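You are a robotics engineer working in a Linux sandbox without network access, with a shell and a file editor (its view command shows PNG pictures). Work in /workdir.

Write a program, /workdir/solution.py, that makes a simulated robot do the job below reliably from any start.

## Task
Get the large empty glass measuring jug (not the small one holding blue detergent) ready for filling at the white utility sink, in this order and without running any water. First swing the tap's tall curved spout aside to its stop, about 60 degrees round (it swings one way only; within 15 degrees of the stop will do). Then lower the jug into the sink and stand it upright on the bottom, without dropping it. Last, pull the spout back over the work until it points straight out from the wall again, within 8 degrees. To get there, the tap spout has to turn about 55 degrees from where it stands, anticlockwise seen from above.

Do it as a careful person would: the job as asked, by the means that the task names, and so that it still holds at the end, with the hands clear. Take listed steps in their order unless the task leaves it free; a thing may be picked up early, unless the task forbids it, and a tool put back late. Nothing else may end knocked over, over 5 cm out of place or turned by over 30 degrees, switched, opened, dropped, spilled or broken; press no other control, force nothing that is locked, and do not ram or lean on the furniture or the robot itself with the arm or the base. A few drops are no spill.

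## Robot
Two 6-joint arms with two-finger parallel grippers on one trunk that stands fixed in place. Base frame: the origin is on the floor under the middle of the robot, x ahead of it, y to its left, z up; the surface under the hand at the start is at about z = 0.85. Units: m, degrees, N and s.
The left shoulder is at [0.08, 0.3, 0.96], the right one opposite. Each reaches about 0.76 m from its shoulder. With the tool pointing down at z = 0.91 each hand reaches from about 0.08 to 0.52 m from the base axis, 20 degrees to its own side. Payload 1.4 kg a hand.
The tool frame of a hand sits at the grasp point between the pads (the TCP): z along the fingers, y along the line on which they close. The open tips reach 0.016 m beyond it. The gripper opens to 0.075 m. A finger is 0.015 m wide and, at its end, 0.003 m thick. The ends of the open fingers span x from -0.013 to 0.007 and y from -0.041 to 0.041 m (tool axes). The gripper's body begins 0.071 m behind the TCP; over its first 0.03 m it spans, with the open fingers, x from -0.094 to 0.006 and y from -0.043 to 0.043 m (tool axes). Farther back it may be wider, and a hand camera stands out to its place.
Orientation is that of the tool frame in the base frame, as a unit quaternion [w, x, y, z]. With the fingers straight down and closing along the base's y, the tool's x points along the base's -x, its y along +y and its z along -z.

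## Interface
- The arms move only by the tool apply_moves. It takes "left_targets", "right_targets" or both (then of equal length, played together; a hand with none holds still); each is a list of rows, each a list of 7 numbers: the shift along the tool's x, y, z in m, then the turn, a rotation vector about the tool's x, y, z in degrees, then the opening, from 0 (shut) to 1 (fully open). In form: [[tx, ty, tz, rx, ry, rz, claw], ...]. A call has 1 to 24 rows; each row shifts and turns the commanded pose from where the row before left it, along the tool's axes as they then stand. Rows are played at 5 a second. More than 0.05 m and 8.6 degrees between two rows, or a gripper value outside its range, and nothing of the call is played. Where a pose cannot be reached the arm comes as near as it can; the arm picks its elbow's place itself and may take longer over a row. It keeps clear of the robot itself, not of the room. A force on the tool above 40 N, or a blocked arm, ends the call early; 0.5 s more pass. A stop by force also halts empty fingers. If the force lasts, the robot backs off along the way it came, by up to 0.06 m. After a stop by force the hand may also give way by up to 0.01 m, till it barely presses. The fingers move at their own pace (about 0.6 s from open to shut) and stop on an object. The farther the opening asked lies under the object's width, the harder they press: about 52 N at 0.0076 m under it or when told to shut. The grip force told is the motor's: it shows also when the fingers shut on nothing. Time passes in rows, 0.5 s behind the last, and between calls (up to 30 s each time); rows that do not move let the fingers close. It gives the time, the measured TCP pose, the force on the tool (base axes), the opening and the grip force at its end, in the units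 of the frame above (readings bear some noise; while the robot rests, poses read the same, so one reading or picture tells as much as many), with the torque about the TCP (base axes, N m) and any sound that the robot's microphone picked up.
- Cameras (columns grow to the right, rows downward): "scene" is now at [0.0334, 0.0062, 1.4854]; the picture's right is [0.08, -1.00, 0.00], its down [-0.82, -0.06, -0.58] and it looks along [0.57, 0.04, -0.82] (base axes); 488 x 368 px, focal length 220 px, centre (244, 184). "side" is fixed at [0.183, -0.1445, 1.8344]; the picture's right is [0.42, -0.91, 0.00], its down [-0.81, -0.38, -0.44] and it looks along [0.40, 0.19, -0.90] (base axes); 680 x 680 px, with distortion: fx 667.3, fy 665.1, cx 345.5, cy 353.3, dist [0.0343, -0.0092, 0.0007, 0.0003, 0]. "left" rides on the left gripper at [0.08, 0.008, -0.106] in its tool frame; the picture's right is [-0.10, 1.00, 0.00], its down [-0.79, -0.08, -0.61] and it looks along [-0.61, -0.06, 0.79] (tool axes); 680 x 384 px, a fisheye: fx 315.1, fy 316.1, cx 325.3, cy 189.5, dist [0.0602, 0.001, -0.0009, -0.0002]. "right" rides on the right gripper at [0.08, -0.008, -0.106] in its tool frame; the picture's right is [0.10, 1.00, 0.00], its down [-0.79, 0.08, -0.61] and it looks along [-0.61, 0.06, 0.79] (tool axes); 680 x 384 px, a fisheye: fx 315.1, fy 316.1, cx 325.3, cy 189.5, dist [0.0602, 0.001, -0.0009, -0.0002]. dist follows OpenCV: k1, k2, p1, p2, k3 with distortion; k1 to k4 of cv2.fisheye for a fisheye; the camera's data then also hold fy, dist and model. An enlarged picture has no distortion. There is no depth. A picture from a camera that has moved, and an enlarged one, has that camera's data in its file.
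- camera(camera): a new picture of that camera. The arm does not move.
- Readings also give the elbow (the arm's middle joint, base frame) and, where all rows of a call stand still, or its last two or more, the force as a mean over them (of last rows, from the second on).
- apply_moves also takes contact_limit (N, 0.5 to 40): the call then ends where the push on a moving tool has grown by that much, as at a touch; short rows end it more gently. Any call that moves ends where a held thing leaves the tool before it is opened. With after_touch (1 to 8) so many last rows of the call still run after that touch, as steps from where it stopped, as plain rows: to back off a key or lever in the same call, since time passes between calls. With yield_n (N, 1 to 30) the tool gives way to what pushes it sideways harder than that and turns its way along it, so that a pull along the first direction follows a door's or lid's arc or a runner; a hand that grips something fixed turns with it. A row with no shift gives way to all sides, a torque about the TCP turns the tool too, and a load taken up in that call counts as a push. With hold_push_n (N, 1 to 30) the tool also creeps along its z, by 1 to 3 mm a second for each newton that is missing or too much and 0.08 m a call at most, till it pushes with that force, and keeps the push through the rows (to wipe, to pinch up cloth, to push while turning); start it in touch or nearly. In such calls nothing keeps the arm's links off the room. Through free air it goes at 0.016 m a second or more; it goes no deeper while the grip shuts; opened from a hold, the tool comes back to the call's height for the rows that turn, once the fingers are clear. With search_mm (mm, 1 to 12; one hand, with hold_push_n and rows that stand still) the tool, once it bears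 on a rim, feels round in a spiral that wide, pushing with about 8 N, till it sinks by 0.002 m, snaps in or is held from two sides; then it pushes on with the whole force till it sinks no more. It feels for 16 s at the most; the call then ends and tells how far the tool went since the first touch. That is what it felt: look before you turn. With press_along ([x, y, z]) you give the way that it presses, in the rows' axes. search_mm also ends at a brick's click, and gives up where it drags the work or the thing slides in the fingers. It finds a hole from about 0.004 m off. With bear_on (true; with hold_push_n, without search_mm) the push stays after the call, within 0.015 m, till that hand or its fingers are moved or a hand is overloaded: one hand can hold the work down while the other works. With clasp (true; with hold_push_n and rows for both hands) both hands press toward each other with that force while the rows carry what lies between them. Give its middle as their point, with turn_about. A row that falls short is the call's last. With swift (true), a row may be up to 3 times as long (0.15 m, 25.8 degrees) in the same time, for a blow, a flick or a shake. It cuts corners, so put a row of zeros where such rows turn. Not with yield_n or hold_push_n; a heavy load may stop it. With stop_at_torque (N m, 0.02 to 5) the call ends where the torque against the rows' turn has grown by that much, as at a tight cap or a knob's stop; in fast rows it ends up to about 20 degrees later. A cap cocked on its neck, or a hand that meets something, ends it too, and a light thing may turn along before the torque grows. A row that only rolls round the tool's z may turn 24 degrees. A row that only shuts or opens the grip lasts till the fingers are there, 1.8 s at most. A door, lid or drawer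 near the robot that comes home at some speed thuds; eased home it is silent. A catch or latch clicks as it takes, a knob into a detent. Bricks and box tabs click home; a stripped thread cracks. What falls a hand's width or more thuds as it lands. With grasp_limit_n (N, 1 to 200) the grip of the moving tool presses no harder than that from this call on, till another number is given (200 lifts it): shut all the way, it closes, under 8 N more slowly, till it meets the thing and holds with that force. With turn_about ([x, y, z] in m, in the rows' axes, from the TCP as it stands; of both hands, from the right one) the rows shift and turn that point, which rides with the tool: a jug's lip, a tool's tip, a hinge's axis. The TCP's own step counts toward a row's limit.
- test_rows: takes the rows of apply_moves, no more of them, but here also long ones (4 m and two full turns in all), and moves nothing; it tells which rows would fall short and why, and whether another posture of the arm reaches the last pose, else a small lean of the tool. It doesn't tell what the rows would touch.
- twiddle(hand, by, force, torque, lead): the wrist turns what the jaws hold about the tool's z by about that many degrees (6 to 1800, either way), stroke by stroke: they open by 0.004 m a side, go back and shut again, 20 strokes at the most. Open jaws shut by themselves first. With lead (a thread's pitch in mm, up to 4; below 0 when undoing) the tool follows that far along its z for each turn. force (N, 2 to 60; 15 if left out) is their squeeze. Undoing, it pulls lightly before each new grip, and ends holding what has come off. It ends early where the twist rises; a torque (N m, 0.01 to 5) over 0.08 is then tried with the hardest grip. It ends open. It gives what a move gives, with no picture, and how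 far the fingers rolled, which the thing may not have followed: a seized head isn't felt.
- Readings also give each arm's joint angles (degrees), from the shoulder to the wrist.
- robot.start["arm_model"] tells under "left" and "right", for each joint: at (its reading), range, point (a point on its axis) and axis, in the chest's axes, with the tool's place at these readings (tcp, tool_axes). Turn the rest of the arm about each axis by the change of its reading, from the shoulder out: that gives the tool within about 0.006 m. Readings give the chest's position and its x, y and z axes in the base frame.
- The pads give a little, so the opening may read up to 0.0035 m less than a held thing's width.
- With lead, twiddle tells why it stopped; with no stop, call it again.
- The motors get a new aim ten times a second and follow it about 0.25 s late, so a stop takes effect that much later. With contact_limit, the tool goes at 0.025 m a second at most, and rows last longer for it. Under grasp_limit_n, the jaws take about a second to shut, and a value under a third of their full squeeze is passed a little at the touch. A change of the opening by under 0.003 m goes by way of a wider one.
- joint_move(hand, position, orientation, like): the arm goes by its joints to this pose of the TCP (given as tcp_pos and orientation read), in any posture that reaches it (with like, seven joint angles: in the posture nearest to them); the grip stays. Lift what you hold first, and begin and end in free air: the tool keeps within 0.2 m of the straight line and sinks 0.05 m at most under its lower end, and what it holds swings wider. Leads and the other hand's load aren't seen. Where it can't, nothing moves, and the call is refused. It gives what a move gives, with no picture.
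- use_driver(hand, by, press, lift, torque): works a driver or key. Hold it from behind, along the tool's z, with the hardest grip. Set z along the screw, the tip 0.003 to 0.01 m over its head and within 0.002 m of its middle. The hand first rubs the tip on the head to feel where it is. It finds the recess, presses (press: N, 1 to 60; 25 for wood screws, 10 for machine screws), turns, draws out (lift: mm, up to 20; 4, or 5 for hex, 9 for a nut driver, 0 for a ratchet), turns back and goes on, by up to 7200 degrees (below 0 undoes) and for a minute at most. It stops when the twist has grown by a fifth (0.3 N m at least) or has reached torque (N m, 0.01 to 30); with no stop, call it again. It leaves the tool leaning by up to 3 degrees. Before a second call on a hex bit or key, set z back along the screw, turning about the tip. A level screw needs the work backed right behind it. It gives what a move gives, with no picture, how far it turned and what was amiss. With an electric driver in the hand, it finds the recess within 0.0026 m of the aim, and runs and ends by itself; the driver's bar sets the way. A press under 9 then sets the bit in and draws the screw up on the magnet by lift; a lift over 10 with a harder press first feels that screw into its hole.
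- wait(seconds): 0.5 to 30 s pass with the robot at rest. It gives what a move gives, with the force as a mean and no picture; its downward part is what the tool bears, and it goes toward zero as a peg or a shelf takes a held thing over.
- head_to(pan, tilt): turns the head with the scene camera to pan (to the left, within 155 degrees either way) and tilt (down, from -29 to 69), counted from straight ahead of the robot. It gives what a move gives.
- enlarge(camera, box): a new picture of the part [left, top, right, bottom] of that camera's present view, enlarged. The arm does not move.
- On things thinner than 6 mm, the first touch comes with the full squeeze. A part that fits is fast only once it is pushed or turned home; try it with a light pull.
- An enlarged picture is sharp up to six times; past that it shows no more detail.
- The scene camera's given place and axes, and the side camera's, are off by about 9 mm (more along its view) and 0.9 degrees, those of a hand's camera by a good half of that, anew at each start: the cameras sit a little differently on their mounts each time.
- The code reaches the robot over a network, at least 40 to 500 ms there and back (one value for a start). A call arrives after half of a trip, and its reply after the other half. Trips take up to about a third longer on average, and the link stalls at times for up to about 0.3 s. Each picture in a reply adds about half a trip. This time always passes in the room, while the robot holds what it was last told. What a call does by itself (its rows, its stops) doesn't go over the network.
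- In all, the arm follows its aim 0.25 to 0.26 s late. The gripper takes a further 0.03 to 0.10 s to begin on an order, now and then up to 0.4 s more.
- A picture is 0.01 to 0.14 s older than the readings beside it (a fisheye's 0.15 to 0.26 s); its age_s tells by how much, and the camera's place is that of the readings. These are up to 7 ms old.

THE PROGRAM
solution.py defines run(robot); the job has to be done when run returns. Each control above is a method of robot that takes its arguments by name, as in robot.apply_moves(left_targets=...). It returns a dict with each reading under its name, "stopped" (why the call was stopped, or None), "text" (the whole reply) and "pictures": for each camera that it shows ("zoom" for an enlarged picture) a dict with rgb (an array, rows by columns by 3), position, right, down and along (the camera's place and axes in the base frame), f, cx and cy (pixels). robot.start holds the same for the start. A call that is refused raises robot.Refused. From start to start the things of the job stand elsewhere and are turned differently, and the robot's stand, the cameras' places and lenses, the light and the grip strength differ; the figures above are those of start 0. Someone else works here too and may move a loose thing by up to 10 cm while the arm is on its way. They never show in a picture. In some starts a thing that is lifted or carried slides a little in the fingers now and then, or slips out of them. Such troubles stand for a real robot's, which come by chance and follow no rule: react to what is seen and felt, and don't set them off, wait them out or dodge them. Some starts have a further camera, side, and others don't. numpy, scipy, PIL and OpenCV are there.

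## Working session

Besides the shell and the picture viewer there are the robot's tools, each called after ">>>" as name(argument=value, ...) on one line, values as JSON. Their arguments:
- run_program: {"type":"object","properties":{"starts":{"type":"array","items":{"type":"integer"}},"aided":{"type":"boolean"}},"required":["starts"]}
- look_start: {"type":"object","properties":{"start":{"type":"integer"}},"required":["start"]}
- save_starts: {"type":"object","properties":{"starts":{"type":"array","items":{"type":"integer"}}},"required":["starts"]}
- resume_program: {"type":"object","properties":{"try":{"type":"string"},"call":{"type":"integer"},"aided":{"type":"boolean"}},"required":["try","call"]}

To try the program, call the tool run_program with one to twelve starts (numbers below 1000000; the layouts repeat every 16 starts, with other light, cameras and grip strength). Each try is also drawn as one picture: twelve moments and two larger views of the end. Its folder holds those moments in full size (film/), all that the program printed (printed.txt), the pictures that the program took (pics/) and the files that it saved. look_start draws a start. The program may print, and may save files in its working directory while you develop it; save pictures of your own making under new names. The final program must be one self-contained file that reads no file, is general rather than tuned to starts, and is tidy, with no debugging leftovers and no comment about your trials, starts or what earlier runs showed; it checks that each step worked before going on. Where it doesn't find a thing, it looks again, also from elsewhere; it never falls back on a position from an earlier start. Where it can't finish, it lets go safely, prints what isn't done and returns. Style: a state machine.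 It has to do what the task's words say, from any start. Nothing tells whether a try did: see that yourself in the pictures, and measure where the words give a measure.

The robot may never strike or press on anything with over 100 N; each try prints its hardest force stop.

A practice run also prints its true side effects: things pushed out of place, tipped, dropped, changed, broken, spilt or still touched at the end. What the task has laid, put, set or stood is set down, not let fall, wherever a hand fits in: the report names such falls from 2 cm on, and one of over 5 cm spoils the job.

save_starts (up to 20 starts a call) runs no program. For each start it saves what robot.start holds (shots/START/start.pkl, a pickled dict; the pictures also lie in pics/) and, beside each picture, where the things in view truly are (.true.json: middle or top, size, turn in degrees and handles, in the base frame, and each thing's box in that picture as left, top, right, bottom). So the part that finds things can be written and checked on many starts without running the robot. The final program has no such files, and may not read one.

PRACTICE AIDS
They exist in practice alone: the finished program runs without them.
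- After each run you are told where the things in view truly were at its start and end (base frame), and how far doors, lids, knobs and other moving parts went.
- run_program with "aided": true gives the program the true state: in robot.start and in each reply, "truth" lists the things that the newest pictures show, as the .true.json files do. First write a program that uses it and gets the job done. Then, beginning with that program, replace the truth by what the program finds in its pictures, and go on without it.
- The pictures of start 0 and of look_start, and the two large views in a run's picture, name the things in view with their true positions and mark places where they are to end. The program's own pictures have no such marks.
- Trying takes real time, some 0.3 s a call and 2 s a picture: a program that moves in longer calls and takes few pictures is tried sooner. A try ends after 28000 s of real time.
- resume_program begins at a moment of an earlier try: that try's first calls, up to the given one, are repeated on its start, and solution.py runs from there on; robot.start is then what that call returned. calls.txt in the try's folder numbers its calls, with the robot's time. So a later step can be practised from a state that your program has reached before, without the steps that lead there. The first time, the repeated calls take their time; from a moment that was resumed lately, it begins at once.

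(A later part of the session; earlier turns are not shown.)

```bash
cd /workdir && for d in runs/011_start16 runs/011_start27; do echo "== $d"; grep -v -E " (jug wide|lower) " $d/notes.txt | cut -d' ' -f3- | cut -c1-135; done; for d in runs/011_start{25,26,31}; do echo "== $d"; grep -E " (spout|lead|!!)" $d/notes.txt | cut -d' ' -f3- | cut -c1-100 | awk 'NR<3 || NR>7'; done
```

```text
== runs/011_start16
sink [ 0.571  0.219 -0.23 ] [-0.002  0.002 -0.012 -0.075  0.208 -0.093] 0.513 | err [  -0.147   -0.595 -230.329]
spout -0.099 0.539 | 0.0
spout grip 0.024 [-0.082 -0.002  0.004  0.477] 0.008
lead 3.755 [-0.8    0.004 -0.007 -0.679] 1.093 0.024 [-3.5, 2.8, -0.2]
lead 8.644 [-1.354  0.004 -0.009 -1.216] 1.093 0.023 [-5.1, 2.8, -0.7]
lead 14.006 [-1.763  0.003 -0.01  -1.662] 1.093 0.023 [-4.0, 4.2, 0.1]
lead 19.636 [-2.031  0.004 -0.011 -1.618] 1.093 0.023 [-5.4, 4.6, 0.6]
lead 26.045 [-2.075  0.002 -0.012 -1.822] 1.093 0.023 [-5.7, 4.2, 0.9]
lead 32.295 [-2.079  0.003 -0.013 -1.695] 1.093 0.023 [-6.1, 5.9, 0.3]
lead 38.408 [-2.049  0.004 -0.013 -1.906] 1.093 0.023 [-8.1, 5.6, -0.7]
lead 44.680 [-1.936  0.003 -0.014 -1.848] 1.094 0.023 [-3.9, 4.3, 1.0]
lead 50.982 [-1.799  0.003 -0.014 -1.731] 1.093 0.023 [-10.5, 6.0, 0.2]
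lead 57.507 [-1.621  0.002 -0.014 -1.673] 1.093 0.023 [-14.0, 6.4, 0.3]
spout 57.267 0.731 | 57.6
jug close [ 0.447 -0.282  0.849] 0.874 216.000 | err [ 1.901 -0.622 -1.387] yaw -145.0 tilt 0
plan right 35 1 69
hand [0.003 0.006 0.007] 0.719
last look [ 0.447 -0.282  0.849] 0.562 0.086 | err [-63.648   6.757  -1.387] yaw -143.0 tilt 0
jug close [ 0.511 -0.29   0.849] 0.853 216.000 | err [ 0.601 -0.864 -0.762] yaw -143.0 tilt 0
plan right 35 1 79
hand [0.003 0.005 0.007] 0.732
last look [ 0.511 -0.29   0.849] 0.444 0.890 | err [ 0.601 -0.864 -0.762] yaw -143.0 tilt 0
down [ 0.096 -0.002  0.003  0.241]
shut [0.019 0.001 0.002 0.481] 0.005
lift -0.007 0.005
carried [ 0.241 -0.003  0.024 -0.551] 0.005
jug close [ 0.389 -0.208  0.85 ] 0.882 240.000 | err [0.452 0.416 0.457] yaw -121.0 tilt 0
plan left 48 1 48
hand [0.01  0.005 0.001] 0.573
last look [ 0.389 -0.208  0.85 ] 0.847 0.910 | err [0.452 0.416 0.457] yaw -121.0 tilt 0
down [-0.243 -0.004  0.002 -0.42 ]
shut [0.002 0.003 0.002 0.219] 0.007
lift -0.006 0.007
carried [ 0.083 -0.006  0.365  0.81 ] 0.007
jug close [0.665 0.228 0.551] 0.793 297.000 | err [ 1.229 -1.115  1.002] yaw -64.0 tilt 0
spout 57.263 0.721 | 57.6
spout grip 0.024 [ 0.025 -0.001  0.009  0.641] 0.008
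lead 50.638 [ 0.018 -0.001 -0.014 -2.518] 1.097 0.024 [7.2, -1.9, 1.6]
lead 44.421 [ 0.133 -0.002 -0.017 -3.09 ] 1.096 0.024 [6.2, -2.8, 1.7]
lead 38.378 [ 0.311 -0.002 -0.019 -2.909] 1.096 0.023 [9.3, -3.0, 2.6]
lead 32.366 [ 0.601 -0.001 -0.02  -3.6  ] 1.096 0.023 [12.2, -3.8, 1.7]
lead 26.921 [ 1.058 -0.002 -0.021 -3.486] 1.095 0.023 [5.5, -1.7, 1.2]
lead 22.190 [ 1.748 -0.002 -0.02  -3.513] 1.095 0.023 [5.1, -4.7, 0.1]
lead 17.959 [ 2.596 -0.002 -0.02  -3.252] 1.095 0.023 [3.7, -5.2, 1.5]
lead 13.699 [ 3.451 -0.001 -0.019 -3.064] 1.094 0.023 [-0.4, -5.3, 2.1]
lead 9.733 [ 4.389 -0.001 -0.019 -3.074] 1.094 0.023 [-0.7, -5.1, 2.5]
lead 2.925 [ 4.483  0.002 -0.018 -3.248] 1.094 0.023 [-5.1, -4.2, 0.2]
lead -6.318 [ 2.574  0.001 -0.017 -3.071] 1.094 0.023 [-7.9, -0.7, 0.6]
spout -7.031 0.576 | -6.9
spout grip 0.024 [-0.046 -0.001  0.005  0.774] 0.008
lead -4.433 [-1.28   0.002 -0.008 -0.789] 1.093 0.023 [-7.2, 2.6, 1.8]
lead 0.809 [-1.626  0.001 -0.01  -1.071] 1.093 0.023 [-6.8, 2.9, -0.5]
spout -0.190 0.535 | -0.1
== runs/011_start27
sink [ 0.571  0.169 -0.227] [-0.008  0.002 -0.014 -0.308 -0.652  0.22 ] 0.608 | err [  -0.435   -1.157 -227.472]
spout 0.058 0.676 | 0.0
spout grip 0.022 [ 0.062 -0.002  0.005  0.318] 0.008
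lead 4.433 [-0.768  0.004 -0.009 -0.737] 1.094 0.022 [-6.9, 2.4, 0.0]
lead 8.925 [-1.434  0.004 -0.011 -1.408] 1.094 0.022 [-5.0, 3.2, 0.1]
lead 13.507 [-2.068  0.003 -0.014 -1.687] 1.095 0.021 [-5.8, 4.1, 0.5]
lead 18.838 [-2.502  0.002 -0.015 -2.117] 1.095 0.021 [1.6, 2.0, 1.0]
lead 23.957 [-2.932  0.004 -0.016 -2.288] 1.094 0.022 [-9.5, 7.4, -0.1]
lead 29.346 [-3.228  0.004 -0.017 -2.329] 1.095 0.022 [-6.3, 6.5, 0.0]
lead 35.085 [-3.374  0.004 -0.018 -2.52 ] 1.095 0.022 [-6.6, 7.5, 0.8]
lead 40.994 [-3.496  0.003 -0.019 -2.611] 1.095 0.022 [-8.5, 9.0, 0.4]
lead 46.702 [-3.643  0.004 -0.02  -2.562] 1.095 0.022 [-10.5, 9.6, 0.6]
lead 52.135 [-3.81   0.005 -0.026 -3.382] 1.101 0.022 [-12.0, 10.0, 0.6]
lead 53.219 [-4.177  0.004 -0.025 -3.213] 1.096 0.022 [-13.2, 10.4, 0.2]
lead 53.388 [-4.491  0.003 -0.025 -3.213] 1.097 0.022 [-9.3, 11.7, 0.8]
lead 53.460 [-4.778  0.003 -0.026 -3.238] 1.097 0.022 [0.3, 7.3, 1.6]
spout 52.337 0.806 | 52.5
jug close [ 0.586 -0.33   0.849] 0.919 252.000 | err [ 0.757 -1.275 -0.828] yaw -108.0 tilt 0
plan right 35 1 79
hand [-0.002  0.001 -0.005] 0.785
last look [ 0.586 -0.33   0.849] 0.639 0.077 | err [-69.139   1.398  -0.828] yaw -105.0 tilt 0
jug close [ 0.656 -0.334  0.849] 0.924 255.000 | err [ 1.39  -2.165 -1.05 ] yaw -105.0 tilt 0
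plan right 41 1 79
hand [-0.002  0.003 -0.004] 0.791
last look [ 0.656 -0.334  0.849] 0.597 0.842 | err [ 1.39  -2.165 -1.05 ] yaw -105.0 tilt 0
down [-0.185 -0.004  0.003 -0.399]
shut [-0.049  0.004  0.003  0.579] 0.006
lift -0.005 0.006
carried [-0.21  -0.002  0.023 -0.811] 0.006
jug close [ 0.389 -0.257  0.85 ] 0.856 276.000 | err [-0.51  -0.688  0.389] yaw -84.0 tilt 0
plan left 54 1 54
hand [-0.008 -0.008  0.007] 0.776
last look [ 0.389 -0.257  0.85 ] 0.771 0.872 | err [-0.51  -0.688  0.389] yaw -84.0 tilt 0
down [-0.063 -0.001  0.007  0.372]
shut [-0.093  0.001  0.002  0.848] 0.009
lift -0.005 0.007
carried [-0.09  -0.007  0.348 -1.199] 0.007
jug close [0.661 0.161 0.551] 0.713 339.000 | err [ 1.55  -0.856  1.1  ] yaw -21.0 tilt 0
spout 52.345 0.806 | 52.5
spout grip 0.022 [0.332 0.001 0.003 0.14 ] 0.008
lead 45.971 [-0.525 -0.003  0.001 -0.605] 1.086 0.021 [14.9, -5.1, 1.5]
lead 39.496 [-0.709 -0.003 -0.002 -1.262] 1.092 0.021 [15.5, -4.9, 0.9]
lead 33.194 [-0.766 -0.003 -0.003 -1.162] 1.091 0.021 [12.0, -3.9, -0.3]
lead 27.178 [-0.681 -0.004 -0.004 -1.295] 1.091 0.022 [14.6, -3.7, 0.7]
lead 21.427 [-0.454 -0.003 -0.004 -1.445] 1.090 0.022 [11.8, -3.1, 0.4]
lead 16.215 [-0.05  -0.004 -0.004 -1.199] 1.090 0.022 [11.0, -3.5, 1.6]
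lead 11.643 [ 0.565 -0.004 -0.003 -1.26 ] 1.089 0.022 [8.5, -2.5, 2.3]
lead 7.102 [ 1.246 -0.003 -0.002 -1.155] 1.089 0.022 [3.9, -3.2, -0.6]
lead 3.031 [ 2.084 -0.003 -0.002 -0.86 ] 1.089 0.022 [5.8, -5.4, 0.8]
lead 1.388 [ 2.478 -0.001 -0.    -0.606] 1.088 0.022 [0.7, -3.3, 1.0]
spout 4.384 0.732 | 4.4
== runs/011_start25
spout -0.275 0.660 | 0.0
spout grip 0.023 [ 0.165 -0.002  0.004  0.449] 0.008
lead 31.139 [-2.509  0.003 -0.013 -1.295] 1.094 0.023 [-8.7, 6.0, 0.0]
lead 36.967 [-2.56   0.004 -0.014 -1.634] 1.094 0.023 [0.2, 3.5, -0.9]
lead 42.657 [-2.634  0.004 -0.015 -1.541] 1.094 0.023 [-12.1, 8.9, -0.6]
lead 48.798 [-2.699  0.003 -0.016 -1.6  ] 1.095 0.023 [-9.7, 7.0, 0.3]
lead 54.035 [-2.875 -0.001  0.009  1.633] 1.069 0.023 [-10.0, 7.1, -0.5]
lead 52.867 [-3.232 -0.    -0.001 -1.488] 1.097 0.023 [14.8, -1.3, -0.2]
lead 53.048 [-3.556  0.001 -0.008 -1.468] 1.096 0.023 [-2.4, 5.4, -0.4]
spout 55.404 0.767 | 55.9
spout 55.431 0.765 | 55.9
spout grip 0.023 [ 0.457  0.002 -0.007 -0.513] 0.001
lead 46.678 [-0.936  0.004 -0.011 -1.886] 1.106 0.023 [-14.4, 6.8, -1.1]
lead 40.180 [-0.977 -0.002  0.001 -0.293] 1.080 0.022 [8.5, -2.5, 1.1]
lead 34.482 [-0.754 -0.003  0.01   0.737] 1.080 0.022 [8.3, -1.8, -0.8]
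stopped in row 2 (left hand): the held thing left the tool; the commanded pose is now the measured o
spout 35.142 0.725 | 35.5
spout grip 0.023 [ 0.346 -0.002  0.007  0.616] 0.013
lead 28.220 [-0.396 -0.001 -0.012 -2.349] 1.096 0.023 [11.5, -4.1, 0.6]
lead 21.777 [-0.249 -0.001 -0.014 -2.733] 1.095 0.023 [6.1, -1.5, 0.7]
lead 16.061 [ 0.118 -0.001 -0.016 -2.849] 1.095 0.023 [8.6, -2.9, 0.3]
lead 11.144 [ 0.777 -0.    -0.017 -3.124] 1.095 0.023 [7.5, -3.6, 0.9]
lead 7.646 [ 1.872 -0.001 -0.017 -3.147] 1.094 0.023 [3.7, -4.5, 0.4]
lead 3.938 [ 2.911  0.001 -0.017 -3.283] 1.094 0.023 [0.8, -4.3, 1.5]
lead -0.161 [ 3.515  0.002 -0.016 -2.843] 1.094 0.023 [-11.8, -1.7, 0.6]
lead -1.728 [ 3.649  0.003 -0.016 -2.834] 1.094 0.023 [-8.5, -2.9, -0.2]
spout 2.130 0.666 | 2.4
== runs/011_start26
spout -0.273 0.636 | 0.0
spout grip 0.022 [ 0.045 -0.002  0.004  0.538] 0.008
lead 31.086 [-2.463  0.004 -0.017 -2.283] 1.095 0.021 [-5.1, 5.2, 1.0]
lead 36.723 [-2.601  0.004 -0.018 -2.391] 1.095 0.021 [-5.4, 5.8, 0.1]
lead 42.477 [-2.654  0.004 -0.018 -2.417] 1.095 0.021 [-14.1, 9.6, 1.0]
lead 48.457 [-2.621  0.004 -0.019 -2.511] 1.095 0.021 [-13.7, 8.4, 0.6]
lead 52.944 [-2.633  0.005 -0.021 -2.699] 1.096 0.021 [-15.2, 8.6, 0.5]
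lead 53.385 [-2.769  0.004 -0.022 -2.767] 1.097 0.021 [-3.6, 6.0, 0.8]
lead 53.433 [-2.911  0.004 -0.023 -2.765] 1.096 0.021 [-14.1, 8.9, -1.2]
None ['left hand out of reach, approached as far as the arm can: row 1 (row 1: the arm is stretched;
spout 49.467 0.779 | 49.9
spout 49.485 0.775 | 49.9
spout grip 0.022 [-0.216 -0.    -0.     0.529] 0.008
lead 43.301 [ 0.399 -0.002  0.001 -1.604] 1.088 0.022 [5.6, -2.8, 1.2]
lead 36.957 [ 0.484 -0.002  0.002 -1.581] 1.088 0.022 [7.3, -2.8, 1.4]
lead 30.684 [ 0.57  -0.002  0.003 -1.387] 1.087 0.021 [6.9, -2.4, 1.5]
lead 24.902 [ 0.753 -0.004  0.003 -1.034] 1.088 0.022 [10.2, -4.1, -0.1]
lead 19.676 [ 1.12  -0.004  0.005 -0.854] 1.087 0.022 [6.3, -1.7, 1.8]
lead 14.707 [ 1.585 -0.004  0.006 -0.807] 1.087 0.022 [11.3, -3.3, -0.1]
lead 9.272 [ 1.951 -0.004  0.007 -0.459] 1.086 0.022 [8.2, -4.8, 0.4]
lead 2.662 [ 1.998 -0.003  0.007 -0.327] 1.086 0.021 [6.0, -1.8, 0.0]
lead -0.122 [ 1.903 -0.003  0.008 -0.396] 1.086 0.021 [6.4, -2.9, 0.3]
spout 0.438 0.650 | 0.7
== runs/011_start31
spout -0.189 0.643 | 0.0
spout grip 0.022 [-0.077 -0.003  0.003  0.721] 0.008
lead 35.611 [-0.768  0.003 -0.011 -1.291] 1.093 0.021 [-8.0, 4.1, 1.0]
lead 42.185 [-0.614  0.003 -0.012 -1.563] 1.093 0.021 [-11.3, 5.4, 0.1]
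lead 48.792 [-0.429  0.002 -0.013 -1.595] 1.094 0.021 [-3.9, 1.9, 0.5]
lead 54.100 [-0.288  0.002 -0.014 -1.583] 1.094 0.021 [-14.1, 5.8, -0.9]
lead 54.280 [-0.232  0.001 -0.016 -2.365] 1.095 0.021 [10.7, -4.2, 1.9]
lead 54.196 [-0.246  0.002 -0.017 -2.334] 1.095 0.021 [-3.6, 1.8, 0.7]
spout 50.065 0.776 | 50.3
spout 50.059 0.781 | 50.3
spout grip 0.022 [-0.19  -0.003  0.007  0.635] 0.008
lead 43.673 [ 0.446 -0.001 -0.012 -2.047] 1.096 0.022 [8.9, -3.1, 1.8]
lead 37.485 [ 0.679 -0.001 -0.014 -2.465] 1.095 0.022 [6.0, -2.4, 1.0]
lead 30.820 [ 0.785 -0.    -0.015 -3.018] 1.094 0.022 [7.1, -2.8, 1.1]
lead 24.930 [ 0.99  -0.003 -0.016 -2.729] 1.094 0.022 [5.9, -4.0, 1.2]
lead 18.457 [ 1.061 -0.002 -0.016 -2.955] 1.094 0.022 [6.1, -1.9, 0.5]
lead 12.195 [ 1.197 -0.002 -0.015 -2.839] 1.093 0.022 [6.5, -4.0, 2.1]
lead 5.646 [ 1.261 -0.003 -0.015 -2.723] 1.093 0.022 [9.7, -4.6, 1.1]
lead -0.301 [ 1.134 -0.002 -0.014 -2.525] 1.092 0.022 [7.9, -3.4, 1.5]
spout -0.726 0.654 | -0.5
```

>>> run_program(starts=[34,35,36,38,39,45,49,50,51,52,54,55], aided=true)

```text
start 34: the program ran to its end; ended at 191 s after 102 calls; force stops 0; side effects: none; picture: runs/012_start34/film.png
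truly, at the start (base frame, m): tap spout middle [0.795, 0.27, 1.13], turned to 0.0 degrees (shut 0.0, open 60.0); measuring jug middle [0.49, -0.209, 0.915], turned 100.0 degrees; utility sink middle [0.633, 0.27, 0.43], turned -90.0 degrees; tumble dryer program dial middle [0.316, -0.395, 0.776], turned to -0.0 degrees (shut 0.0, open 315.0); tumble dryer water tank middle [0.398, -0.212, 0.768], slid to 0.0 (shut 0.0, open 0.2); tumble dryer power button middle [0.324, -0.55, 0.76], slid to -0.0 (shut 0.0, open 0.002); tumble dryer start button middle [0.324, -0.655, 0.76], slid to -0.0 (shut 0.0, open 0.002)
truly, at the end (base frame, m): tap spout middle [0.795, 0.266, 1.13], turned to 3.3 degrees (shut 0.0, open 60.0); measuring jug middle [0.642, 0.281, 0.615], turned 139.0 degrees; utility sink middle [0.633, 0.27, 0.43], turned -90.0 degrees; tumble dryer power button middle [0.324, -0.55, 0.76], slid to -0.0 (shut 0.0, open 0.002); tumble dryer start button middle [0.324, -0.655, 0.76], slid to -0.0 (shut 0.0, open 0.002); tumble dryer program dial middle [0.316, -0.395, 0.776], turned to -0.0 degrees (shut 0.0, open 315.0)
truly, parts that move: tap spout turns from 0 (shut) to 60 (open) degrees: 0 at the start, 0 to 59.7 on the way, 3.3 at the end; tumble dryer program dial turns from 0 (shut) to 315 (open) degrees: -0 at the start, -0 to -0 on the way, -0 at the end; tumble dryer water tank slides from 0 (shut) to 200 (open) mm: 0 at the start, 0 to 0 on the way, 0 at the end; tumble dryer power button slides from 0 (shut) to 2 (open) mm: -0 at the start, -0 to -0 on the way, -0 at the end; tumble dryer start button slides from 0 (shut) to 2 (open) mm: -0 at the start, -0 to -0 on the way, -0 at the end; boost button slides from 0 (shut) to 3 (open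) mm: -0 at the start, -0 to -0 on the way, -0 at the end; hot tap turns from 0 (shut) to 85 (open) degrees: 0 at the start, 0 to 0 on the way, 0 at the end; cold tap turns from 0 (shut) to 85 (open) degrees: -0 at the start, -0 to -0 on the way, -0 at the end
The spout stands 59 degrees aside.
The hand has no hold of the jug; looking for it again.
The jug stands upright in the sink.
The spout is back, 3 degrees from straight out. The job is done.

start 35: the program ran to its end; ended at 158 s after 94 calls; force stops 0; side effects: none; picture: runs/012_start35/film.png
truly, at the start (base frame, m): tap spout middle [0.795, 0.27, 1.13], turned to 0.0 degrees (shut 0.0, open 60.0); measuring jug middle [0.674, -0.21, 0.915], turned -13.0 degrees; utility sink middle [0.633, 0.27, 0.43], turned -90.0 degrees; tumble dryer water tank middle [0.398, -0.212, 0.768], slid to 0.0 (shut 0.0, open 0.2); tumble dryer program dial middle [0.316, -0.395, 0.776], turned to -0.0 degrees (shut 0.0, open 315.0); tumble dryer power button middle [0.324, -0.55, 0.76], slid to -0.0 (shut 0.0, open 0.002); tumble dryer start button middle [0.324, -0.655, 0.76], slid to -0.0 (shut 0.0, open 0.002)
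truly, at the end (base frame, m): tap spout middle [0.795, 0.268, 1.13], turned to 1.5 degrees (shut 0.0, open 60.0); measuring jug middle [0.654, 0.271, 0.615], turned 64.0 degrees; utility sink middle [0.633, 0.27, 0.43], turned -90.0 degrees; tumble dryer power button middle [0.324, -0.55, 0.76], slid to -0.0 (shut 0.0, open 0.002); tumble dryer start button middle [0.324, -0.655, 0.76], slid to -0.0 (shut 0.0, open 0.002); tumble dryer program dial middle [0.316, -0.395, 0.776], turned to -0.0 degrees (shut 0.0, open 315.0)
truly, parts that move: tap spout turns from 0 (shut) to 60 (open) degrees: 0 at the start, -0.7 to 55.3 on the way, 1.5 at the end; tumble dryer water tank slides from 0 (shut) to 200 (open) mm: 0 at the start, 0 to 0 on the way, 0 at the end; tumble dryer program dial turns from 0 (shut) to 315 (open) degrees: -0 at the start, -0 to -0 on the way, -0 at the end; tumble dryer power button slides from 0 (shut) to 2 (open) mm: -0 at the start, -0 to -0 on the way, -0 at the end; tumble dryer start button slides from 0 (shut) to 2 (open) mm: -0 at the start, -0 to -0 on the way, -0 at the end; hot tap turns from 0 (shut) to 85 (open) degrees: 0 at the start, 0 to 0 on the way, 0 at the end; cold tap turns from 0 (shut) to 85 (open) degrees: -0 at the start, -0 to -0 on the way, -0 at the end; boost button slides from 0 (shut) to 3 (open) mm: -0 at the start, -0 to -0 on the way, -0 at the end
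The spout stands 55 degrees aside.
The jug stands upright in the sink.
The spout is back, 2 degrees from straight out. The job is done.

start 36: the program ran to its end; ended at 145 s after 96 calls; force stops 0; side effects: none; picture: runs/012_start36/film.png
truly, at the start (base frame, m): tap spout middle [0.795, 0.17, 1.13], turned to 0.0 degrees (shut 0.0, open 60.0); measuring jug middle [0.669, -0.387, 0.915], turned 6.0 degrees; utility sink middle [0.633, 0.17, 0.43], turned -90.0 degrees; tumble dryer water tank middle [0.398, -0.312, 0.768], slid to 0.0 (shut 0.0, open 0.2); tumble dryer program dial middle [0.316, -0.495, 0.776], turned to -0.0 degrees (shut 0.0, open 315.0); tumble dryer power button middle [0.324, -0.65, 0.76], slid to -0.0 (shut 0.0, open 0.002)
truly, at the end (base frame, m): tap spout middle [0.795, 0.166, 1.13], turned to 3.1 degrees (shut 0.0, open 60.0); measuring jug middle [0.661, 0.172, 0.615], turned 52.0 degrees; utility sink middle [0.633, 0.17, 0.43], turned -90.0 degrees; tumble dryer program dial middle [0.316, -0.495, 0.776], turned to -0.0 degrees (shut 0.0, open 315.0); tumble dryer power button middle [0.324, -0.65, 0.76], slid to -0.0 (shut 0.0, open 0.002); tumble dryer start button middle [0.324, -0.755, 0.76], slid to -0.0 (shut 0.0, open 0.002)
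truly, parts that move: tap spout turns from 0 (shut) to 60 (open) degrees: 0 at the start, -0.4 to 53.8 on the way, 3.1 at the end; tumble dryer water tank slides from 0 (shut) to 200 (open) mm: 0 at the start, 0 to 0 on the way, 0 at the end; tumble dryer program dial turns from 0 (shut) to 315 (open) degrees: -0 at the start, -0 to -0 on the way, -0 at the end; tumble dryer power button slides from 0 (shut) to 2 (open) mm: -0 at the start, -0 to -0 on the way, -0 at the end; tumble dryer start button slides from 0 (shut) to 2 (open) mm: -0 at the start, -0 to -0 on the way, -0 at the end; hot tap turns from 0 (shut) to 85 (open) degrees: 0 at the start, 0 to 0 on the way, 0 at the end; cold tap turns from 0 (shut) to 85 (open) degrees: -0 at the start, -0 to -0 on the way, -0 at the end; boost button slides from 0 (shut) to 3 (open) mm: -0 at the start, -0 to -0 on the way, -0 at the end
The spout stands 53 degrees aside.
The jug stands upright in the sink.
The spout is back, 3 degrees from straight out. The job is done.

start 38: the program ran to its end; ended at 200 s after 107 calls; force stops 0; side effects: none; picture: runs/012_start38/film.png
truly, at the start (base frame, m): tap spout middle [0.795, 0.17, 1.13], turned to 0.0 degrees (shut 0.0, open 60.0); measuring jug middle [0.65, -0.333, 0.915], turned 73.0 degrees; utility sink middle [0.633, 0.17, 0.43], turned -90.0 degrees; tumble dryer water tank middle [0.398, -0.312, 0.768], slid to 0.0 (shut 0.0, open 0.2); tumble dryer program dial middle [0.316, -0.495, 0.776], turned to -0.0 degrees (shut 0.0, open 315.0); tumble dryer power button middle [0.324, -0.65, 0.76], slid to -0.0 (shut 0.0, open 0.002)
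truly, at the end (base frame, m): tap spout middle [0.795, 0.169, 1.13], turned to 0.4 degrees (shut 0.0, open 60.0); measuring jug middle [0.649, 0.175, 0.615], turned 117.0 degrees; utility sink middle [0.633, 0.17, 0.43], turned -90.0 degrees; tumble dryer program dial middle [0.316, -0.495, 0.776], turned to -0.0 degrees (shut 0.0, open 315.0); tumble dryer power button middle [0.324, -0.65, 0.76], slid to -0.0 (shut 0.0, open 0.002); tumble dryer start button middle [0.324, -0.755, 0.76], slid to -0.0 (shut 0.0, open 0.002)
truly, parts that move: tap spout turns from 0 (shut) to 60 (open) degrees: 0 at the start, -1.4 to 53.1 on the way, 0.4 at the end; tumble dryer water tank slides from 0 (shut) to 200 (open) mm: 0 at the start, 0 to 0 on the way, 0 at the end; tumble dryer program dial turns from 0 (shut) to 315 (open) degrees: -0 at the start, -0 to -0 on the way, -0 at the end; tumble dryer power button slides from 0 (shut) to 2 (open) mm: -0 at the start, -0 to -0 on the way, -0 at the end; boost button slides from 0 (shut) to 3 (open) mm: -0 at the start, -0 to -0 on the way, -0 at the end; hot tap turns from 0 (shut) to 85 (open) degrees: 0 at the start, 0 to 0 on the way, 0 at the end; cold tap turns from 0 (shut) to 85 (open) degrees: -0 at the start, -0 to -0 on the way, -0 at the end; tumble dryer start button slides from 0 (shut) to 2 (open) mm: -0 at the start, -0 to -0 on the way, -0 at the end
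The spout stands 53 degrees aside.
The jug stands upright in the sink.
The spout is back, 0 degrees from straight out. The job is done.

start 39: the program ran to its end; ended at 158 s after 95 calls; force stops 0; side effects: none; picture: runs/012_start39/film.png
truly, at the start (base frame, m): tap spout middle [0.795, 0.22, 1.13], turned to 0.0 degrees (shut 0.0, open 60.0); measuring jug middle [0.493, -0.327, 0.915], turned 74.0 degrees; utility sink middle [0.633, 0.22, 0.43], turned -90.0 degrees; tumble dryer water tank middle [0.398, -0.262, 0.768], slid to 0.0 (shut 0.0, open 0.2); tumble dryer program dial middle [0.316, -0.445, 0.776], turned to -0.0 degrees (shut 0.0, open 315.0); tumble dryer power button middle [0.324, -0.6, 0.76], slid to -0.0 (shut 0.0, open 0.002); tumble dryer start button middle [0.324, -0.705, 0.76], slid to -0.0 (shut 0.0, open 0.002)
truly, at the end (base frame, m): tap spout middle [0.795, 0.22, 1.13], turned to -0.2 degrees (shut 0.0, open 60.0); measuring jug middle [0.644, 0.235, 0.615], turned 131.0 degrees; utility sink middle [0.633, 0.22, 0.43], turned -90.0 degrees; tumble dryer power button middle [0.324, -0.6, 0.76], slid to -0.0 (shut 0.0, open 0.002); tumble dryer program dial middle [0.316, -0.445, 0.776], turned to -0.0 degrees (shut 0.0, open 315.0); tumble dryer start button middle [0.324, -0.705, 0.76], slid to -0.0 (shut 0.0, open 0.002)
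truly, parts that move: tap spout turns from 0 (shut) to 60 (open) degrees: 0 at the start, -0.4 to 60 on the way, -0.2 at the end; tumble dryer water tank slides from 0 (shut) to 200 (open) mm: 0 at the start, 0 to 0 on the way, 0 at the end; tumble dryer program dial turns from 0 (shut) to 315 (open) degrees: -0 at the start, -0 to -0 on the way, -0 at the end; tumble dryer power button slides from 0 (shut) to 2 (open) mm: -0 at the start, -0 to -0 on the way, -0 at the end; tumble dryer start button slides from 0 (shut) to 2 (open) mm: -0 at the start, -0 to -0 on the way, -0 at the end; boost button slides from 0 (shut) to 3 (open) mm: -0 at the start, -0 to -0 on the way, -0 at the end; hot tap turns from 0 (shut) to 85 (open) degrees: 0 at the start, 0 to 0 on the way, 0 at the end; cold tap turns from 0 (shut) to 85 (open) degrees: -0 at the start, -0 to -0 on the way, -0 at the end
The spout stands 60 degrees aside.
The jug stands upright in the sink.
The spout is back, 0 degrees from straight out. The job is done.

start 45: the program ran to its end; ended at 169 s after 107 calls; force stops 0; side effects: none; picture: runs/012_start45/film.png
truly, at the start (base frame, m): tap spout middle [0.795, 0.12, 1.13], turned to 0.0 degrees (shut 0.0, open 60.0); measuring jug middle [0.506, -0.323, 0.915], turned -136.0 degrees; utility sink middle [0.633, 0.12, 0.43], turned -90.0 degrees; tumble dryer water tank middle [0.398, -0.362, 0.768], slid to 0.0 (shut 0.0, open 0.2); tumble dryer program dial middle [0.316, -0.545, 0.776], turned to -0.0 degrees (shut 0.0, open 315.0); tumble dryer power button middle [0.324, -0.7, 0.76], slid to -0.0 (shut 0.0, open 0.002)
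truly, at the end (base frame, m): tap spout middle [0.795, 0.121, 1.13], turned to -0.5 degrees (shut 0.0, open 60.0); measuring jug middle [0.684, 0.099, 0.615], turned -57.0 degrees; utility sink middle [0.633, 0.12, 0.43], turned -90.0 degrees; tumble dryer program dial middle [0.316, -0.545, 0.776], turned to -0.0 degrees (shut 0.0, open 315.0); tumble dryer power button middle [0.324, -0.7, 0.76], slid to -0.0 (shut 0.0, open 0.002)
truly, parts that move: tap spout turns from 0 (shut) to 60 (open) degrees: 0 at the start, -1.3 to 54.5 on the way, -0.5 at the end; tumble dryer water tank slides from 0 (shut) to 200 (open) mm: 0 at the start, 0 to 0 on the way, 0 at the end; tumble dryer program dial turns from 0 (shut) to 315 (open) degrees: -0 at the start, -0 to -0 on the way, -0 at the end; tumble dryer power button slides from 0 (shut) to 2 (open) mm: -0 at the start, -0 to -0 on the way, -0 at the end; boost button slides from 0 (shut) to 3 (open) mm: -0 at the start, -0 to -0 on the way, -0 at the end; cold tap turns from 0 (shut) to 85 (open) degrees: -0 at the start, -0 to -0 on the way, -0 at the end; hot tap turns from 0 (shut) to 85 (open) degrees: 0 at the start, 0 to 0 on the way, 0 at the end
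The spout stands 54 degrees aside.
The jug stands upright in the sink.
The spout is back, 1 degrees from straight out. The job is done.

start 49: the program ran to its end; ended at 149 s after 92 calls; force stops 0; side effects: none; picture: runs/012_start49/film.png
truly, at the start (base frame, m): tap spout middle [0.795, 0.22, 1.13], turned to 0.0 degrees (shut 0.0, open 60.0); measuring jug middle [0.576, -0.315, 0.915], turned -23.0 degrees; utility sink middle [0.633, 0.22, 0.43], turned -90.0 degrees; tumble dryer water tank middle [0.398, -0.262, 0.768], slid to 0.0 (shut 0.0, open 0.2); tumble dryer program dial middle [0.316, -0.445, 0.776], turned to -0.0 degrees (shut 0.0, open 315.0); tumble dryer power button middle [0.324, -0.6, 0.76], slid to -0.0 (shut 0.0, open 0.002)
truly, at the end (base frame, m): tap spout middle [0.795, 0.218, 1.13], turned to 1.4 degrees (shut 0.0, open 60.0); measuring jug middle [0.663, 0.219, 0.615], turned 49.0 degrees; utility sink middle [0.633, 0.22, 0.43], turned -90.0 degrees; tumble dryer program dial middle [0.316, -0.445, 0.776], turned to -0.0 degrees (shut 0.0, open 315.0); tumble dryer power button middle [0.324, -0.6, 0.76], slid to -0.0 (shut 0.0, open 0.002); tumble dryer start button middle [0.324, -0.705, 0.76], slid to -0.0 (shut 0.0, open 0.002)
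truly, parts that move: tap spout turns from 0 (shut) to 60 (open) degrees: 0 at the start, -1.8 to 52.9 on the way, 1.4 at the end; tumble dryer water tank slides from 0 (shut) to 200 (open) mm: 0 at the start, 0 to 0 on the way, 0 at the end; tumble dryer program dial turns from 0 (shut) to 315 (open) degrees: -0 at the start, -0 to -0 on the way, -0 at the end; tumble dryer power button slides from 0 (shut) to 2 (open) mm: -0 at the start, -0 to -0 on the way, -0 at the end; tumble dryer start button slides from 0 (shut) to 2 (open) mm: -0 at the start, -0 to -0 on the way, -0 at the end; hot tap turns from 0 (shut) to 85 (open) degrees: 0 at the start, 0 to 0 on the way, 0 at the end; cold tap turns from 0 (shut) to 85 (open) degrees: -0 at the start, -0 to -0 on the way, -0 at the end; boost button slides from 0 (shut) to 3 (open) mm: -0 at the start, -0 to -0 on the way, -0 at the end
The spout stands 53 degrees aside.
The jug stands upright in the sink.
The spout is back, 1 degrees from straight out. The job is done.

start 50: the program ran to its end; ended at 163 s after 104 calls; force stops 0; side effects: none; picture: runs/012_start50/film.png
truly, at the start (base frame, m): tap spout middle [0.795, 0.27, 1.13], turned to 0.0 degrees (shut 0.0, open 60.0); measuring jug middle [0.49, -0.209, 0.915], turned 100.0 degrees; utility sink middle [0.633, 0.27, 0.43], turned -90.0 degrees; tumble dryer program dial middle [0.316, -0.395, 0.776], turned to -0.0 degrees (shut 0.0, open 315.0); tumble dryer water tank middle [0.398, -0.212, 0.768], slid to 0.0 (shut 0.0, open 0.2); tumble dryer power button middle [0.324, -0.55, 0.76], slid to -0.0 (shut 0.0, open 0.002); tumble dryer start button middle [0.324, -0.655, 0.76], slid to -0.0 (shut 0.0, open 0.002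)
truly, at the end (base frame, m): tap spout middle [0.795, 0.275, 1.13], turned to -3.6 degrees (shut 0.0, open 60.0); measuring jug middle [0.634, 0.276, 0.615], turned 156.0 degrees; utility sink middle [0.633, 0.27, 0.43], turned -90.0 degrees; tumble dryer power button middle [0.324, -0.55, 0.76], slid to -0.0 (shut 0.0, open 0.002); tumble dryer start button middle [0.324, -0.655, 0.76], slid to -0.0 (shut 0.0, open 0.002); tumble dryer program dial middle [0.316, -0.395, 0.776], turned to -0.0 degrees (shut 0.0, open 315.0)
truly, parts that move: tap spout turns from 0 (shut) to 60 (open) degrees: 0 at the start, -3.6 to 59.2 on the way, -3.6 at the end; tumble dryer program dial turns from 0 (shut) to 315 (open) degrees: -0 at the start, -0 to -0 on the way, -0 at the end; tumble dryer water tank slides from 0 (shut) to 200 (open) mm: 0 at the start, 0 to 0 on the way, 0 at the end; tumble dryer power button slides from 0 (shut) to 2 (open) mm: -0 at the start, -0 to -0 on the way, -0 at the end; tumble dryer start button slides from 0 (shut) to 2 (open) mm: -0 at the start, -0 to -0 on the way, -0 at the end; hot tap turns from 0 (shut) to 85 (open) degrees: 0 at the start, 0 to 0 on the way, 0 at the end; cold tap turns from 0 (shut) to 85 (open) degrees: -0 at the start, -0 to -0 on the way, -0 at the end; boost button slides from 0 (shut) to 3 (open) mm: -0 at the start, -0 to -0 on the way, -0 at the end
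The spout stands 59 degrees aside.
The jug stands upright in the sink.
The spout is back, 4 degrees from straight out. The job is done.

start 51: the program ran to its end; ended at 174 s after 102 calls; force stops 0; side effects: none; picture: runs/012_start51/film.png
truly, at the start (base frame, m): tap spout middle [0.795, 0.27, 1.13], turned to 0.0 degrees (shut 0.0, open 60.0); measuring jug middle [0.674, -0.21, 0.915], turned -13.0 degrees; utility sink middle [0.633, 0.27, 0.43], turned -90.0 degrees; tumble dryer water tank middle [0.398, -0.212, 0.768], slid to 0.0 (shut 0.0, open 0.2); tumble dryer program dial middle [0.316, -0.395, 0.776], turned to -0.0 degrees (shut 0.0, open 315.0); tumble dryer power button middle [0.324, -0.55, 0.76], slid to -0.0 (shut 0.0, open 0.002)
truly, at the end (base frame, m): tap spout middle [0.795, 0.268, 1.13], turned to 1.2 degrees (shut 0.0, open 60.0); measuring jug middle [0.65, 0.268, 0.615], turned 67.0 degrees; utility sink middle [0.633, 0.27, 0.43], turned -90.0 degrees; tumble dryer power button middle [0.324, -0.55, 0.76], slid to -0.0 (shut 0.0, open 0.002); tumble dryer start button middle [0.324, -0.655, 0.76], slid to -0.0 (shut 0.0, open 0.002); tumble dryer program dial middle [0.316, -0.395, 0.776], turned to -0.0 degrees (shut 0.0, open 315.0); detergent jug middle [0.43, -0.841, 0.893], turned 90.0 degrees
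truly, parts that move: tap spout turns from 0 (shut) to 60 (open) degrees: 0 at the start, -0.7 to 55 on the way, 1.2 at the end; tumble dryer water tank slides from 0 (shut) to 200 (open) mm: 0 at the start, 0 to 0 on the way, 0 at the end; tumble dryer program dial turns from 0 (shut) to 315 (open) degrees: -0 at the start, -0 to -0 on the way, -0 at the end; tumble dryer power button slides from 0 (shut) to 2 (open) mm: -0 at the start, -0 to -0 on the way, -0 at the end; tumble dryer start button slides from 0 (shut) to 2 (open) mm: -0 at the start, -0 to -0 on the way, -0 at the end; hot tap turns from 0 (shut) to 85 (open) degrees: 0 at the start, 0 to 0 on the way, 0 at the end; cold tap turns from 0 (shut) to 85 (open) degrees: -0 at the start, -0 to -0 on the way, -0 at the end; boost button slides from 0 (shut) to 3 (open) mm: -0 at the start, -0 to -0 on the way, -0 at the end
The spout stands 54 degrees aside.
The hand has no hold of the jug; looking for it again.
The jug stands upright in the sink.
The spout is back, 1 degrees from straight out. The job is done.

start 52: the program ran to its end; ended at 172 s after 95 calls; force stops 0; side effects: none; picture: runs/012_start52/film.png
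truly, at the start (base frame, m): tap spout middle [0.795, 0.17, 1.13], turned to 0.0 degrees (shut 0.0, open 60.0); measuring jug middle [0.669, -0.387, 0.915], turned 6.0 degrees; utility sink middle [0.633, 0.17, 0.43], turned -90.0 degrees; tumble dryer water tank middle [0.398, -0.312, 0.768], slid to 0.0 (shut 0.0, open 0.2); tumble dryer program dial middle [0.316, -0.495, 0.776], turned to -0.0 degrees (shut 0.0, open 315.0); tumble dryer power button middle [0.324, -0.65, 0.76], slid to -0.0 (shut 0.0, open 0.002)
truly, at the end (base frame, m): tap spout middle [0.795, 0.165, 1.13], turned to 3.5 degrees (shut 0.0, open 60.0); measuring jug middle [0.653, 0.175, 0.615], turned 56.0 degrees; utility sink middle [0.633, 0.17, 0.43], turned -90.0 degrees; tumble dryer program dial middle [0.316, -0.495, 0.776], turned to -0.0 degrees (shut 0.0, open 315.0); tumble dryer power button middle [0.324, -0.65, 0.76], slid to -0.0 (shut 0.0, open 0.002); tumble dryer start button middle [0.324, -0.755, 0.76], slid to -0.0 (shut 0.0, open 0.002)
truly, parts that move: tap spout turns from 0 (shut) to 60 (open) degrees: 0 at the start, -0.7 to 51.6 on the way, 3.5 at the end; tumble dryer water tank slides from 0 (shut) to 200 (open) mm: 0 at the start, 0 to 0 on the way, 0 at the end; tumble dryer program dial turns from 0 (shut) to 315 (open) degrees: -0 at the start, -0 to -0 on the way, -0 at the end; tumble dryer power button slides from 0 (shut) to 2 (open) mm: -0 at the start, -0 to -0 on the way, -0 at the end; tumble dryer start button slides from 0 (shut) to 2 (open) mm: -0 at the start, -0 to -0 on the way, -0 at the end; hot tap turns from 0 (shut) to 85 (open) degrees: 0 at the start, 0 to 0 on the way, 0 at the end; cold tap turns from 0 (shut) to 85 (open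) degrees: -0 at the start, -0 to -0 on the way, -0 at the end; boost button slides from 0 (shut) to 3 (open) mm: -0 at the start, -0 to -0 on the way, -0 at the end
The spout stands 51 degrees aside.
The jug stands upright in the sink.
The spout is back, 3 degrees from straight out. The job is done.

start 54: the program ran to its end; ended at 185 s after 115 calls; force stops 0; side effects: none; picture: runs/012_start54/film.png
truly, at the start (base frame, m): tap spout middle [0.795, 0.17, 1.13], turned to 0.0 degrees (shut 0.0, open 60.0); measuring jug middle [0.65, -0.333, 0.915], turned 73.0 degrees; utility sink middle [0.633, 0.17, 0.43], turned -90.0 degrees; tumble dryer water tank middle [0.398, -0.312, 0.768], slid to 0.0 (shut 0.0, open 0.2); tumble dryer program dial middle [0.316, -0.495, 0.776], turned to -0.0 degrees (shut 0.0, open 315.0); tumble dryer power button middle [0.324, -0.65, 0.76], slid to -0.0 (shut 0.0, open 0.002)
truly, at the end (base frame, m): tap spout middle [0.795, 0.168, 1.13], turned to 1.3 degrees (shut 0.0, open 60.0); measuring jug middle [0.652, 0.175, 0.615], turned 111.0 degrees; utility sink middle [0.633, 0.17, 0.43], turned -90.0 degrees; tumble dryer program dial middle [0.316, -0.495, 0.776], turned to -0.0 degrees (shut 0.0, open 315.0); tumble dryer power button middle [0.324, -0.65, 0.76], slid to -0.0 (shut 0.0, open 0.002); tumble dryer start button middle [0.324, -0.755, 0.76], slid to -0.0 (shut 0.0, open 0.002)
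truly, parts that move: tap spout turns from 0 (shut) to 60 (open) degrees: 0 at the start, -1.1 to 53.3 on the way, 1.3 at the end; tumble dryer water tank slides from 0 (shut) to 200 (open) mm: 0 at the start, 0 to 0 on the way, 0 at the end; tumble dryer program dial turns from 0 (shut) to 315 (open) degrees: -0 at the start, -0 to -0 on the way, -0 at the end; tumble dryer power button slides from 0 (shut) to 2 (open) mm: -0 at the start, -0 to -0 on the way, -0 at the end; boost button slides from 0 (shut) to 3 (open) mm: -0 at the start, -0 to -0 on the way, -0 at the end; tumble dryer start button slides from 0 (shut) to 2 (open) mm: -0 at the start, -0 to -0 on the way, -0 at the end; hot tap turns from 0 (shut) to 85 (open) degrees: 0 at the start, 0 to 0 on the way, 0 at the end; cold tap turns from 0 (shut) to 85 (open) degrees: -0 at the start, -0 to -0 on the way, -0 at the end
The spout stands 53 degrees aside.
The hand has no hold of the jug; looking for it again.
The jug stands upright in the sink.
The spout is back, 1 degrees from straight out. The job is done.

start 55: the program ran to its end; ended at 170 s after 96 calls; force stops 0; side effects: none; picture: runs/012_start55/film.png
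truly, at the start (base frame, m): tap spout middle [0.795, 0.22, 1.13], turned to 0.0 degrees (shut 0.0, open 60.0); measuring jug middle [0.493, -0.327, 0.915], turned 74.0 degrees; utility sink middle [0.633, 0.22, 0.43], turned -90.0 degrees; tumble dryer water tank middle [0.398, -0.262, 0.768], slid to 0.0 (shut 0.0, open 0.2); tumble dryer program dial middle [0.316, -0.445, 0.776], turned to -0.0 degrees (shut 0.0, open 315.0); tumble dryer power button middle [0.324, -0.6, 0.76], slid to -0.0 (shut 0.0, open 0.002); tumble dryer start button middle [0.324, -0.705, 0.76], slid to -0.0 (shut 0.0, open 0.002)
truly, at the end (base frame, m): tap spout middle [0.795, 0.225, 1.13], turned to -4.0 degrees (shut 0.0, open 60.0); measuring jug middle [0.646, 0.236, 0.615], turned 133.0 degrees; utility sink middle [0.633, 0.22, 0.43], turned -90.0 degrees; tumble dryer power button middle [0.324, -0.6, 0.76], slid to -0.0 (shut 0.0, open 0.002); tumble dryer program dial middle [0.316, -0.445, 0.776], turned to -0.0 degrees (shut 0.0, open 315.0); tumble dryer start button middle [0.324, -0.705, 0.76], slid to -0.0 (shut 0.0, open 0.002)
truly, parts that move: tap spout turns from 0 (shut) to 60 (open) degrees: 0 at the start, -4 to 59.7 on the way, -4 at the end; tumble dryer water tank slides from 0 (shut) to 200 (open) mm: 0 at the start, 0 to 0 on the way, 0 at the end; tumble dryer program dial turns from 0 (shut) to 315 (open) degrees: -0 at the start, -0 to -0 on the way, -0 at the end; tumble dryer power button slides from 0 (shut) to 2 (open) mm: -0 at the start, -0 to -0 on the way, -0 at the end; tumble dryer start button slides from 0 (shut) to 2 (open) mm: -0 at the start, -0 to -0 on the way, -0 at the end; boost button slides from 0 (shut) to 3 (open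) mm: -0 at the start, -0 to -0 on the way, -0 at the end; hot tap turns from 0 (shut) to 85 (open) degrees: 0 at the start, 0 to 0 on the way, 0 at the end; cold tap turns from 0 (shut) to 85 (open) degrees: -0 at the start, -0 to -0 on the way, -0 at the end
The spout stands 59 degrees aside.
The jug stands upright in the sink.
The spout is back, 4 degrees from straight out. The job is done.
```

```bash
cd /workdir && cat > dev/summ.py <<'EOF'
import glob,re,sys
for d in sorted(glob.glob(sys.argv[1])):
    L=[l.split(' ',2) for l in open(d+'/notes.txt').read().strip().split('\n')]
    out=[]
    for n,t,r in L:
        f=lambda: re.findall(r'-?\d+\.\d*',r.split('|')[0])
        if t=='!!': out.append('!'+(r.split(':')[1].split(';')[0].strip()[:22] if r.startswith('stopped') else 'oor'))
        elif r.startswith('sink'): out.append('sink'+f()[-1][1:4])
        elif r.startswith('jug close'): out.append('J'+f()[3][1:4])
        elif r.startswith('plan'): out.append(r.split()[1][0].upper()+r.split()[2])
        elif r.startswith('hand'): out.append('h'+f()[-1][1:4])
        elif r.startswith('last'): out.append('LL'+f()[3][1:4]+'/'+f()[4][1:4])
        elif r.startswith('shut'): out.append('w%d'%round(1000*float(f()[-1])))
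        elif r.startswith('lift'): out.append('l%d'%round(1000*float(f()[-1])))
        elif r.startswith('carried'): out.append('c%d'%round(1000*float(f()[-1])))
        elif r.startswith('spout grip'): out.append('g')
        elif r.startswith('spout'): out.append('s%.0f'%float(f()[0]))
        elif r.startswith('lower'):
            s='v%d'%round(1000*float(f()[0]))
            if out[-1][0]=='v': out[-1]=s
            else: out.append(s)
    print(d[5:],' '.join(out))
EOF
python3 dev/summ.py 'runs/01[12]*'
```

```text
011_start16 sink.51 s-0 g s57 J.87 R35 h.71 LL.56/.08 J.85 R35 h.73 LL.44/.89 w5 l5 c5 v0 J.88 L48 h.57 LL.84/.91 w7 l7 c7 v-1 J.79 s57 g s-7 g s-0
011_start21 sink.56 s0 g s60 J.82 L55 h.87 LL.83/.85 w7 l7 c7 v-7 J.73 s60 g s5 g s1
011_start25 sink.62 s-0 g s55 J.90 R35 h.75 LL.59/.84 w4 l4 c4 v-1 J.85 L53 h.73 LL.79/.87 w7 l7 c7 v-2 J.73 s55 g !the held thing left th s35 g s2
011_start26 sink.56 s-0 g !oor s49 J.87 R35 h.74 LL.80/.80 w4 l4 c4 v1 J.79 L57 h.76 LL.73/.80 w9 l9 c9 v-1 J.72 s49 g s0
011_start27 sink.60 s0 g s52 J.91 R35 h.78 LL.63/.07 J.92 R41 h.79 LL.59/.84 w6 l6 c6 v-1 J.85 L54 h.77 LL.77/.87 w9 l7 c7 v-1 J.71 s52 g s4
011_start28 sink.59 s-0 g s51 J.89 R35 h.75 LL.51/.84 w6 l6 c6 v0 J.87 L55 h.79 LL.82/.88 w8 l8 c8 v0 J.73 s51 g s3
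011_start30 sink.52 s-0 g s56 J.81 R35 h.72 LL.89/.73 w6 l6 c6 v-2 J.85 L48 h.78 LL.85/.86 w7 l7 c6 v-2 J.71 s55 g s1
011_start31 sink.61 s-0 g s50 J.82 R35 h.74 LL.68/.80 w5 l5 c5 v-1 J.84 L54 h.71 LL.81/.85 w8 l7 c7 v-4 J.69 s50 g s-1
012_start34 sink.55 s-0 g s59 J.84 R35 h.78 LL.93/.11 J.85 R35 h.67 LL.95/.77 w6 l6 c6 v-1 J.81 L46 h.72 LL.20/.92 w7 l7 c7 v-5 J.70 s59 g s3
012_start35 sink.57 s-0 g s55 J.88 R42 h.73 LL.63/.85 w5 l5 c5 v-1 J.83 L47 h.82 LL.27/.98 w8 l7 c7 v0 J.67 s55 g s2
012_start36 sink.59 s-0 g s53 J.86 R41 h.71 LL.88/.86 w7 l7 c7 v2 J.84 L57 h.74 LL.20/.96 w9 l8 c8 v-4 J.70 s53 g s3
012_start38 sink.54 s-0 g !oor s49 g s53 J.90 R39 h.70 LL.71/.90 w5 l5 c5 v-3 J.87 L54 h.65 LL.20/.99 w9 l9 c9 v-4 J.75 s53 g s0
012_start39 sink.57 s-0 g s60 J.86 R35 h.77 LL.56/.83 w6 l6 c6 v-1 J.84 L47 h.77 LL.17/.99 w6 l6 c6 v-4 J.66 s59 g s-0
012_start45 sink.48 s-0 g s54 J.88 R35 h.77 LL.55/.88 w4 l4 c4 v0 J.86 L67 h.63 LL.72/.89 w10 l7 c7 v-2 J.76 s54 g s-1
012_start49 sink.54 s0 g !oor s53 J.87 R35 h.78 LL.72/.90 w4 l4 c4 v0 J.85 L48 h.71 LL.15/.99 w8 l8 c7 v0 J.73 s53 g s1
012_start50 sink.53 s-0 g s59 J.85 R35 h.78 LL.96/.74 w6 l6 c6 v0 J.82 L46 h.45 LL.21/.88 w8 l8 c8 v-4 J.71 s59 g s-4
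012_start51 sink.53 s-0 g s54 J.86 R42 h.80 LL.59/.11 J.89 R35 h.81 LL.59/.91 w6 l6 c6 v-1 J.86 L46 h.71 LL.18/.99 w8 l8 c8 v-1 J.69 s54 g s1
012_start52 sink.60 s-0 g s51 J.81 R41 h.80 LL.85/.85 w6 l6 c6 v1 J.80 L56 h.75 LL.14/.94 w10 l10 c9 v-4 J.64 s51 g s3
012_start54 sink.62 s-0 g s49 g s53 J.92 R39 h.77 LL.95/.11 J.89 R40 h.78 LL.95/.85 w6 l6 c6 v-3 J.81 L52 h.74 LL.20/.96 w10 l6 c6 v-2 J.76 s53 g s1
012_start55 sink.58 s-0 g s59 J.87 R35 h.76 LL.92/.85 w6 l6 c6 v-1 J.83 L48 h.77 LL.22/.93 w7 l7 c7 v-3 J.69 s59 g s-4
```

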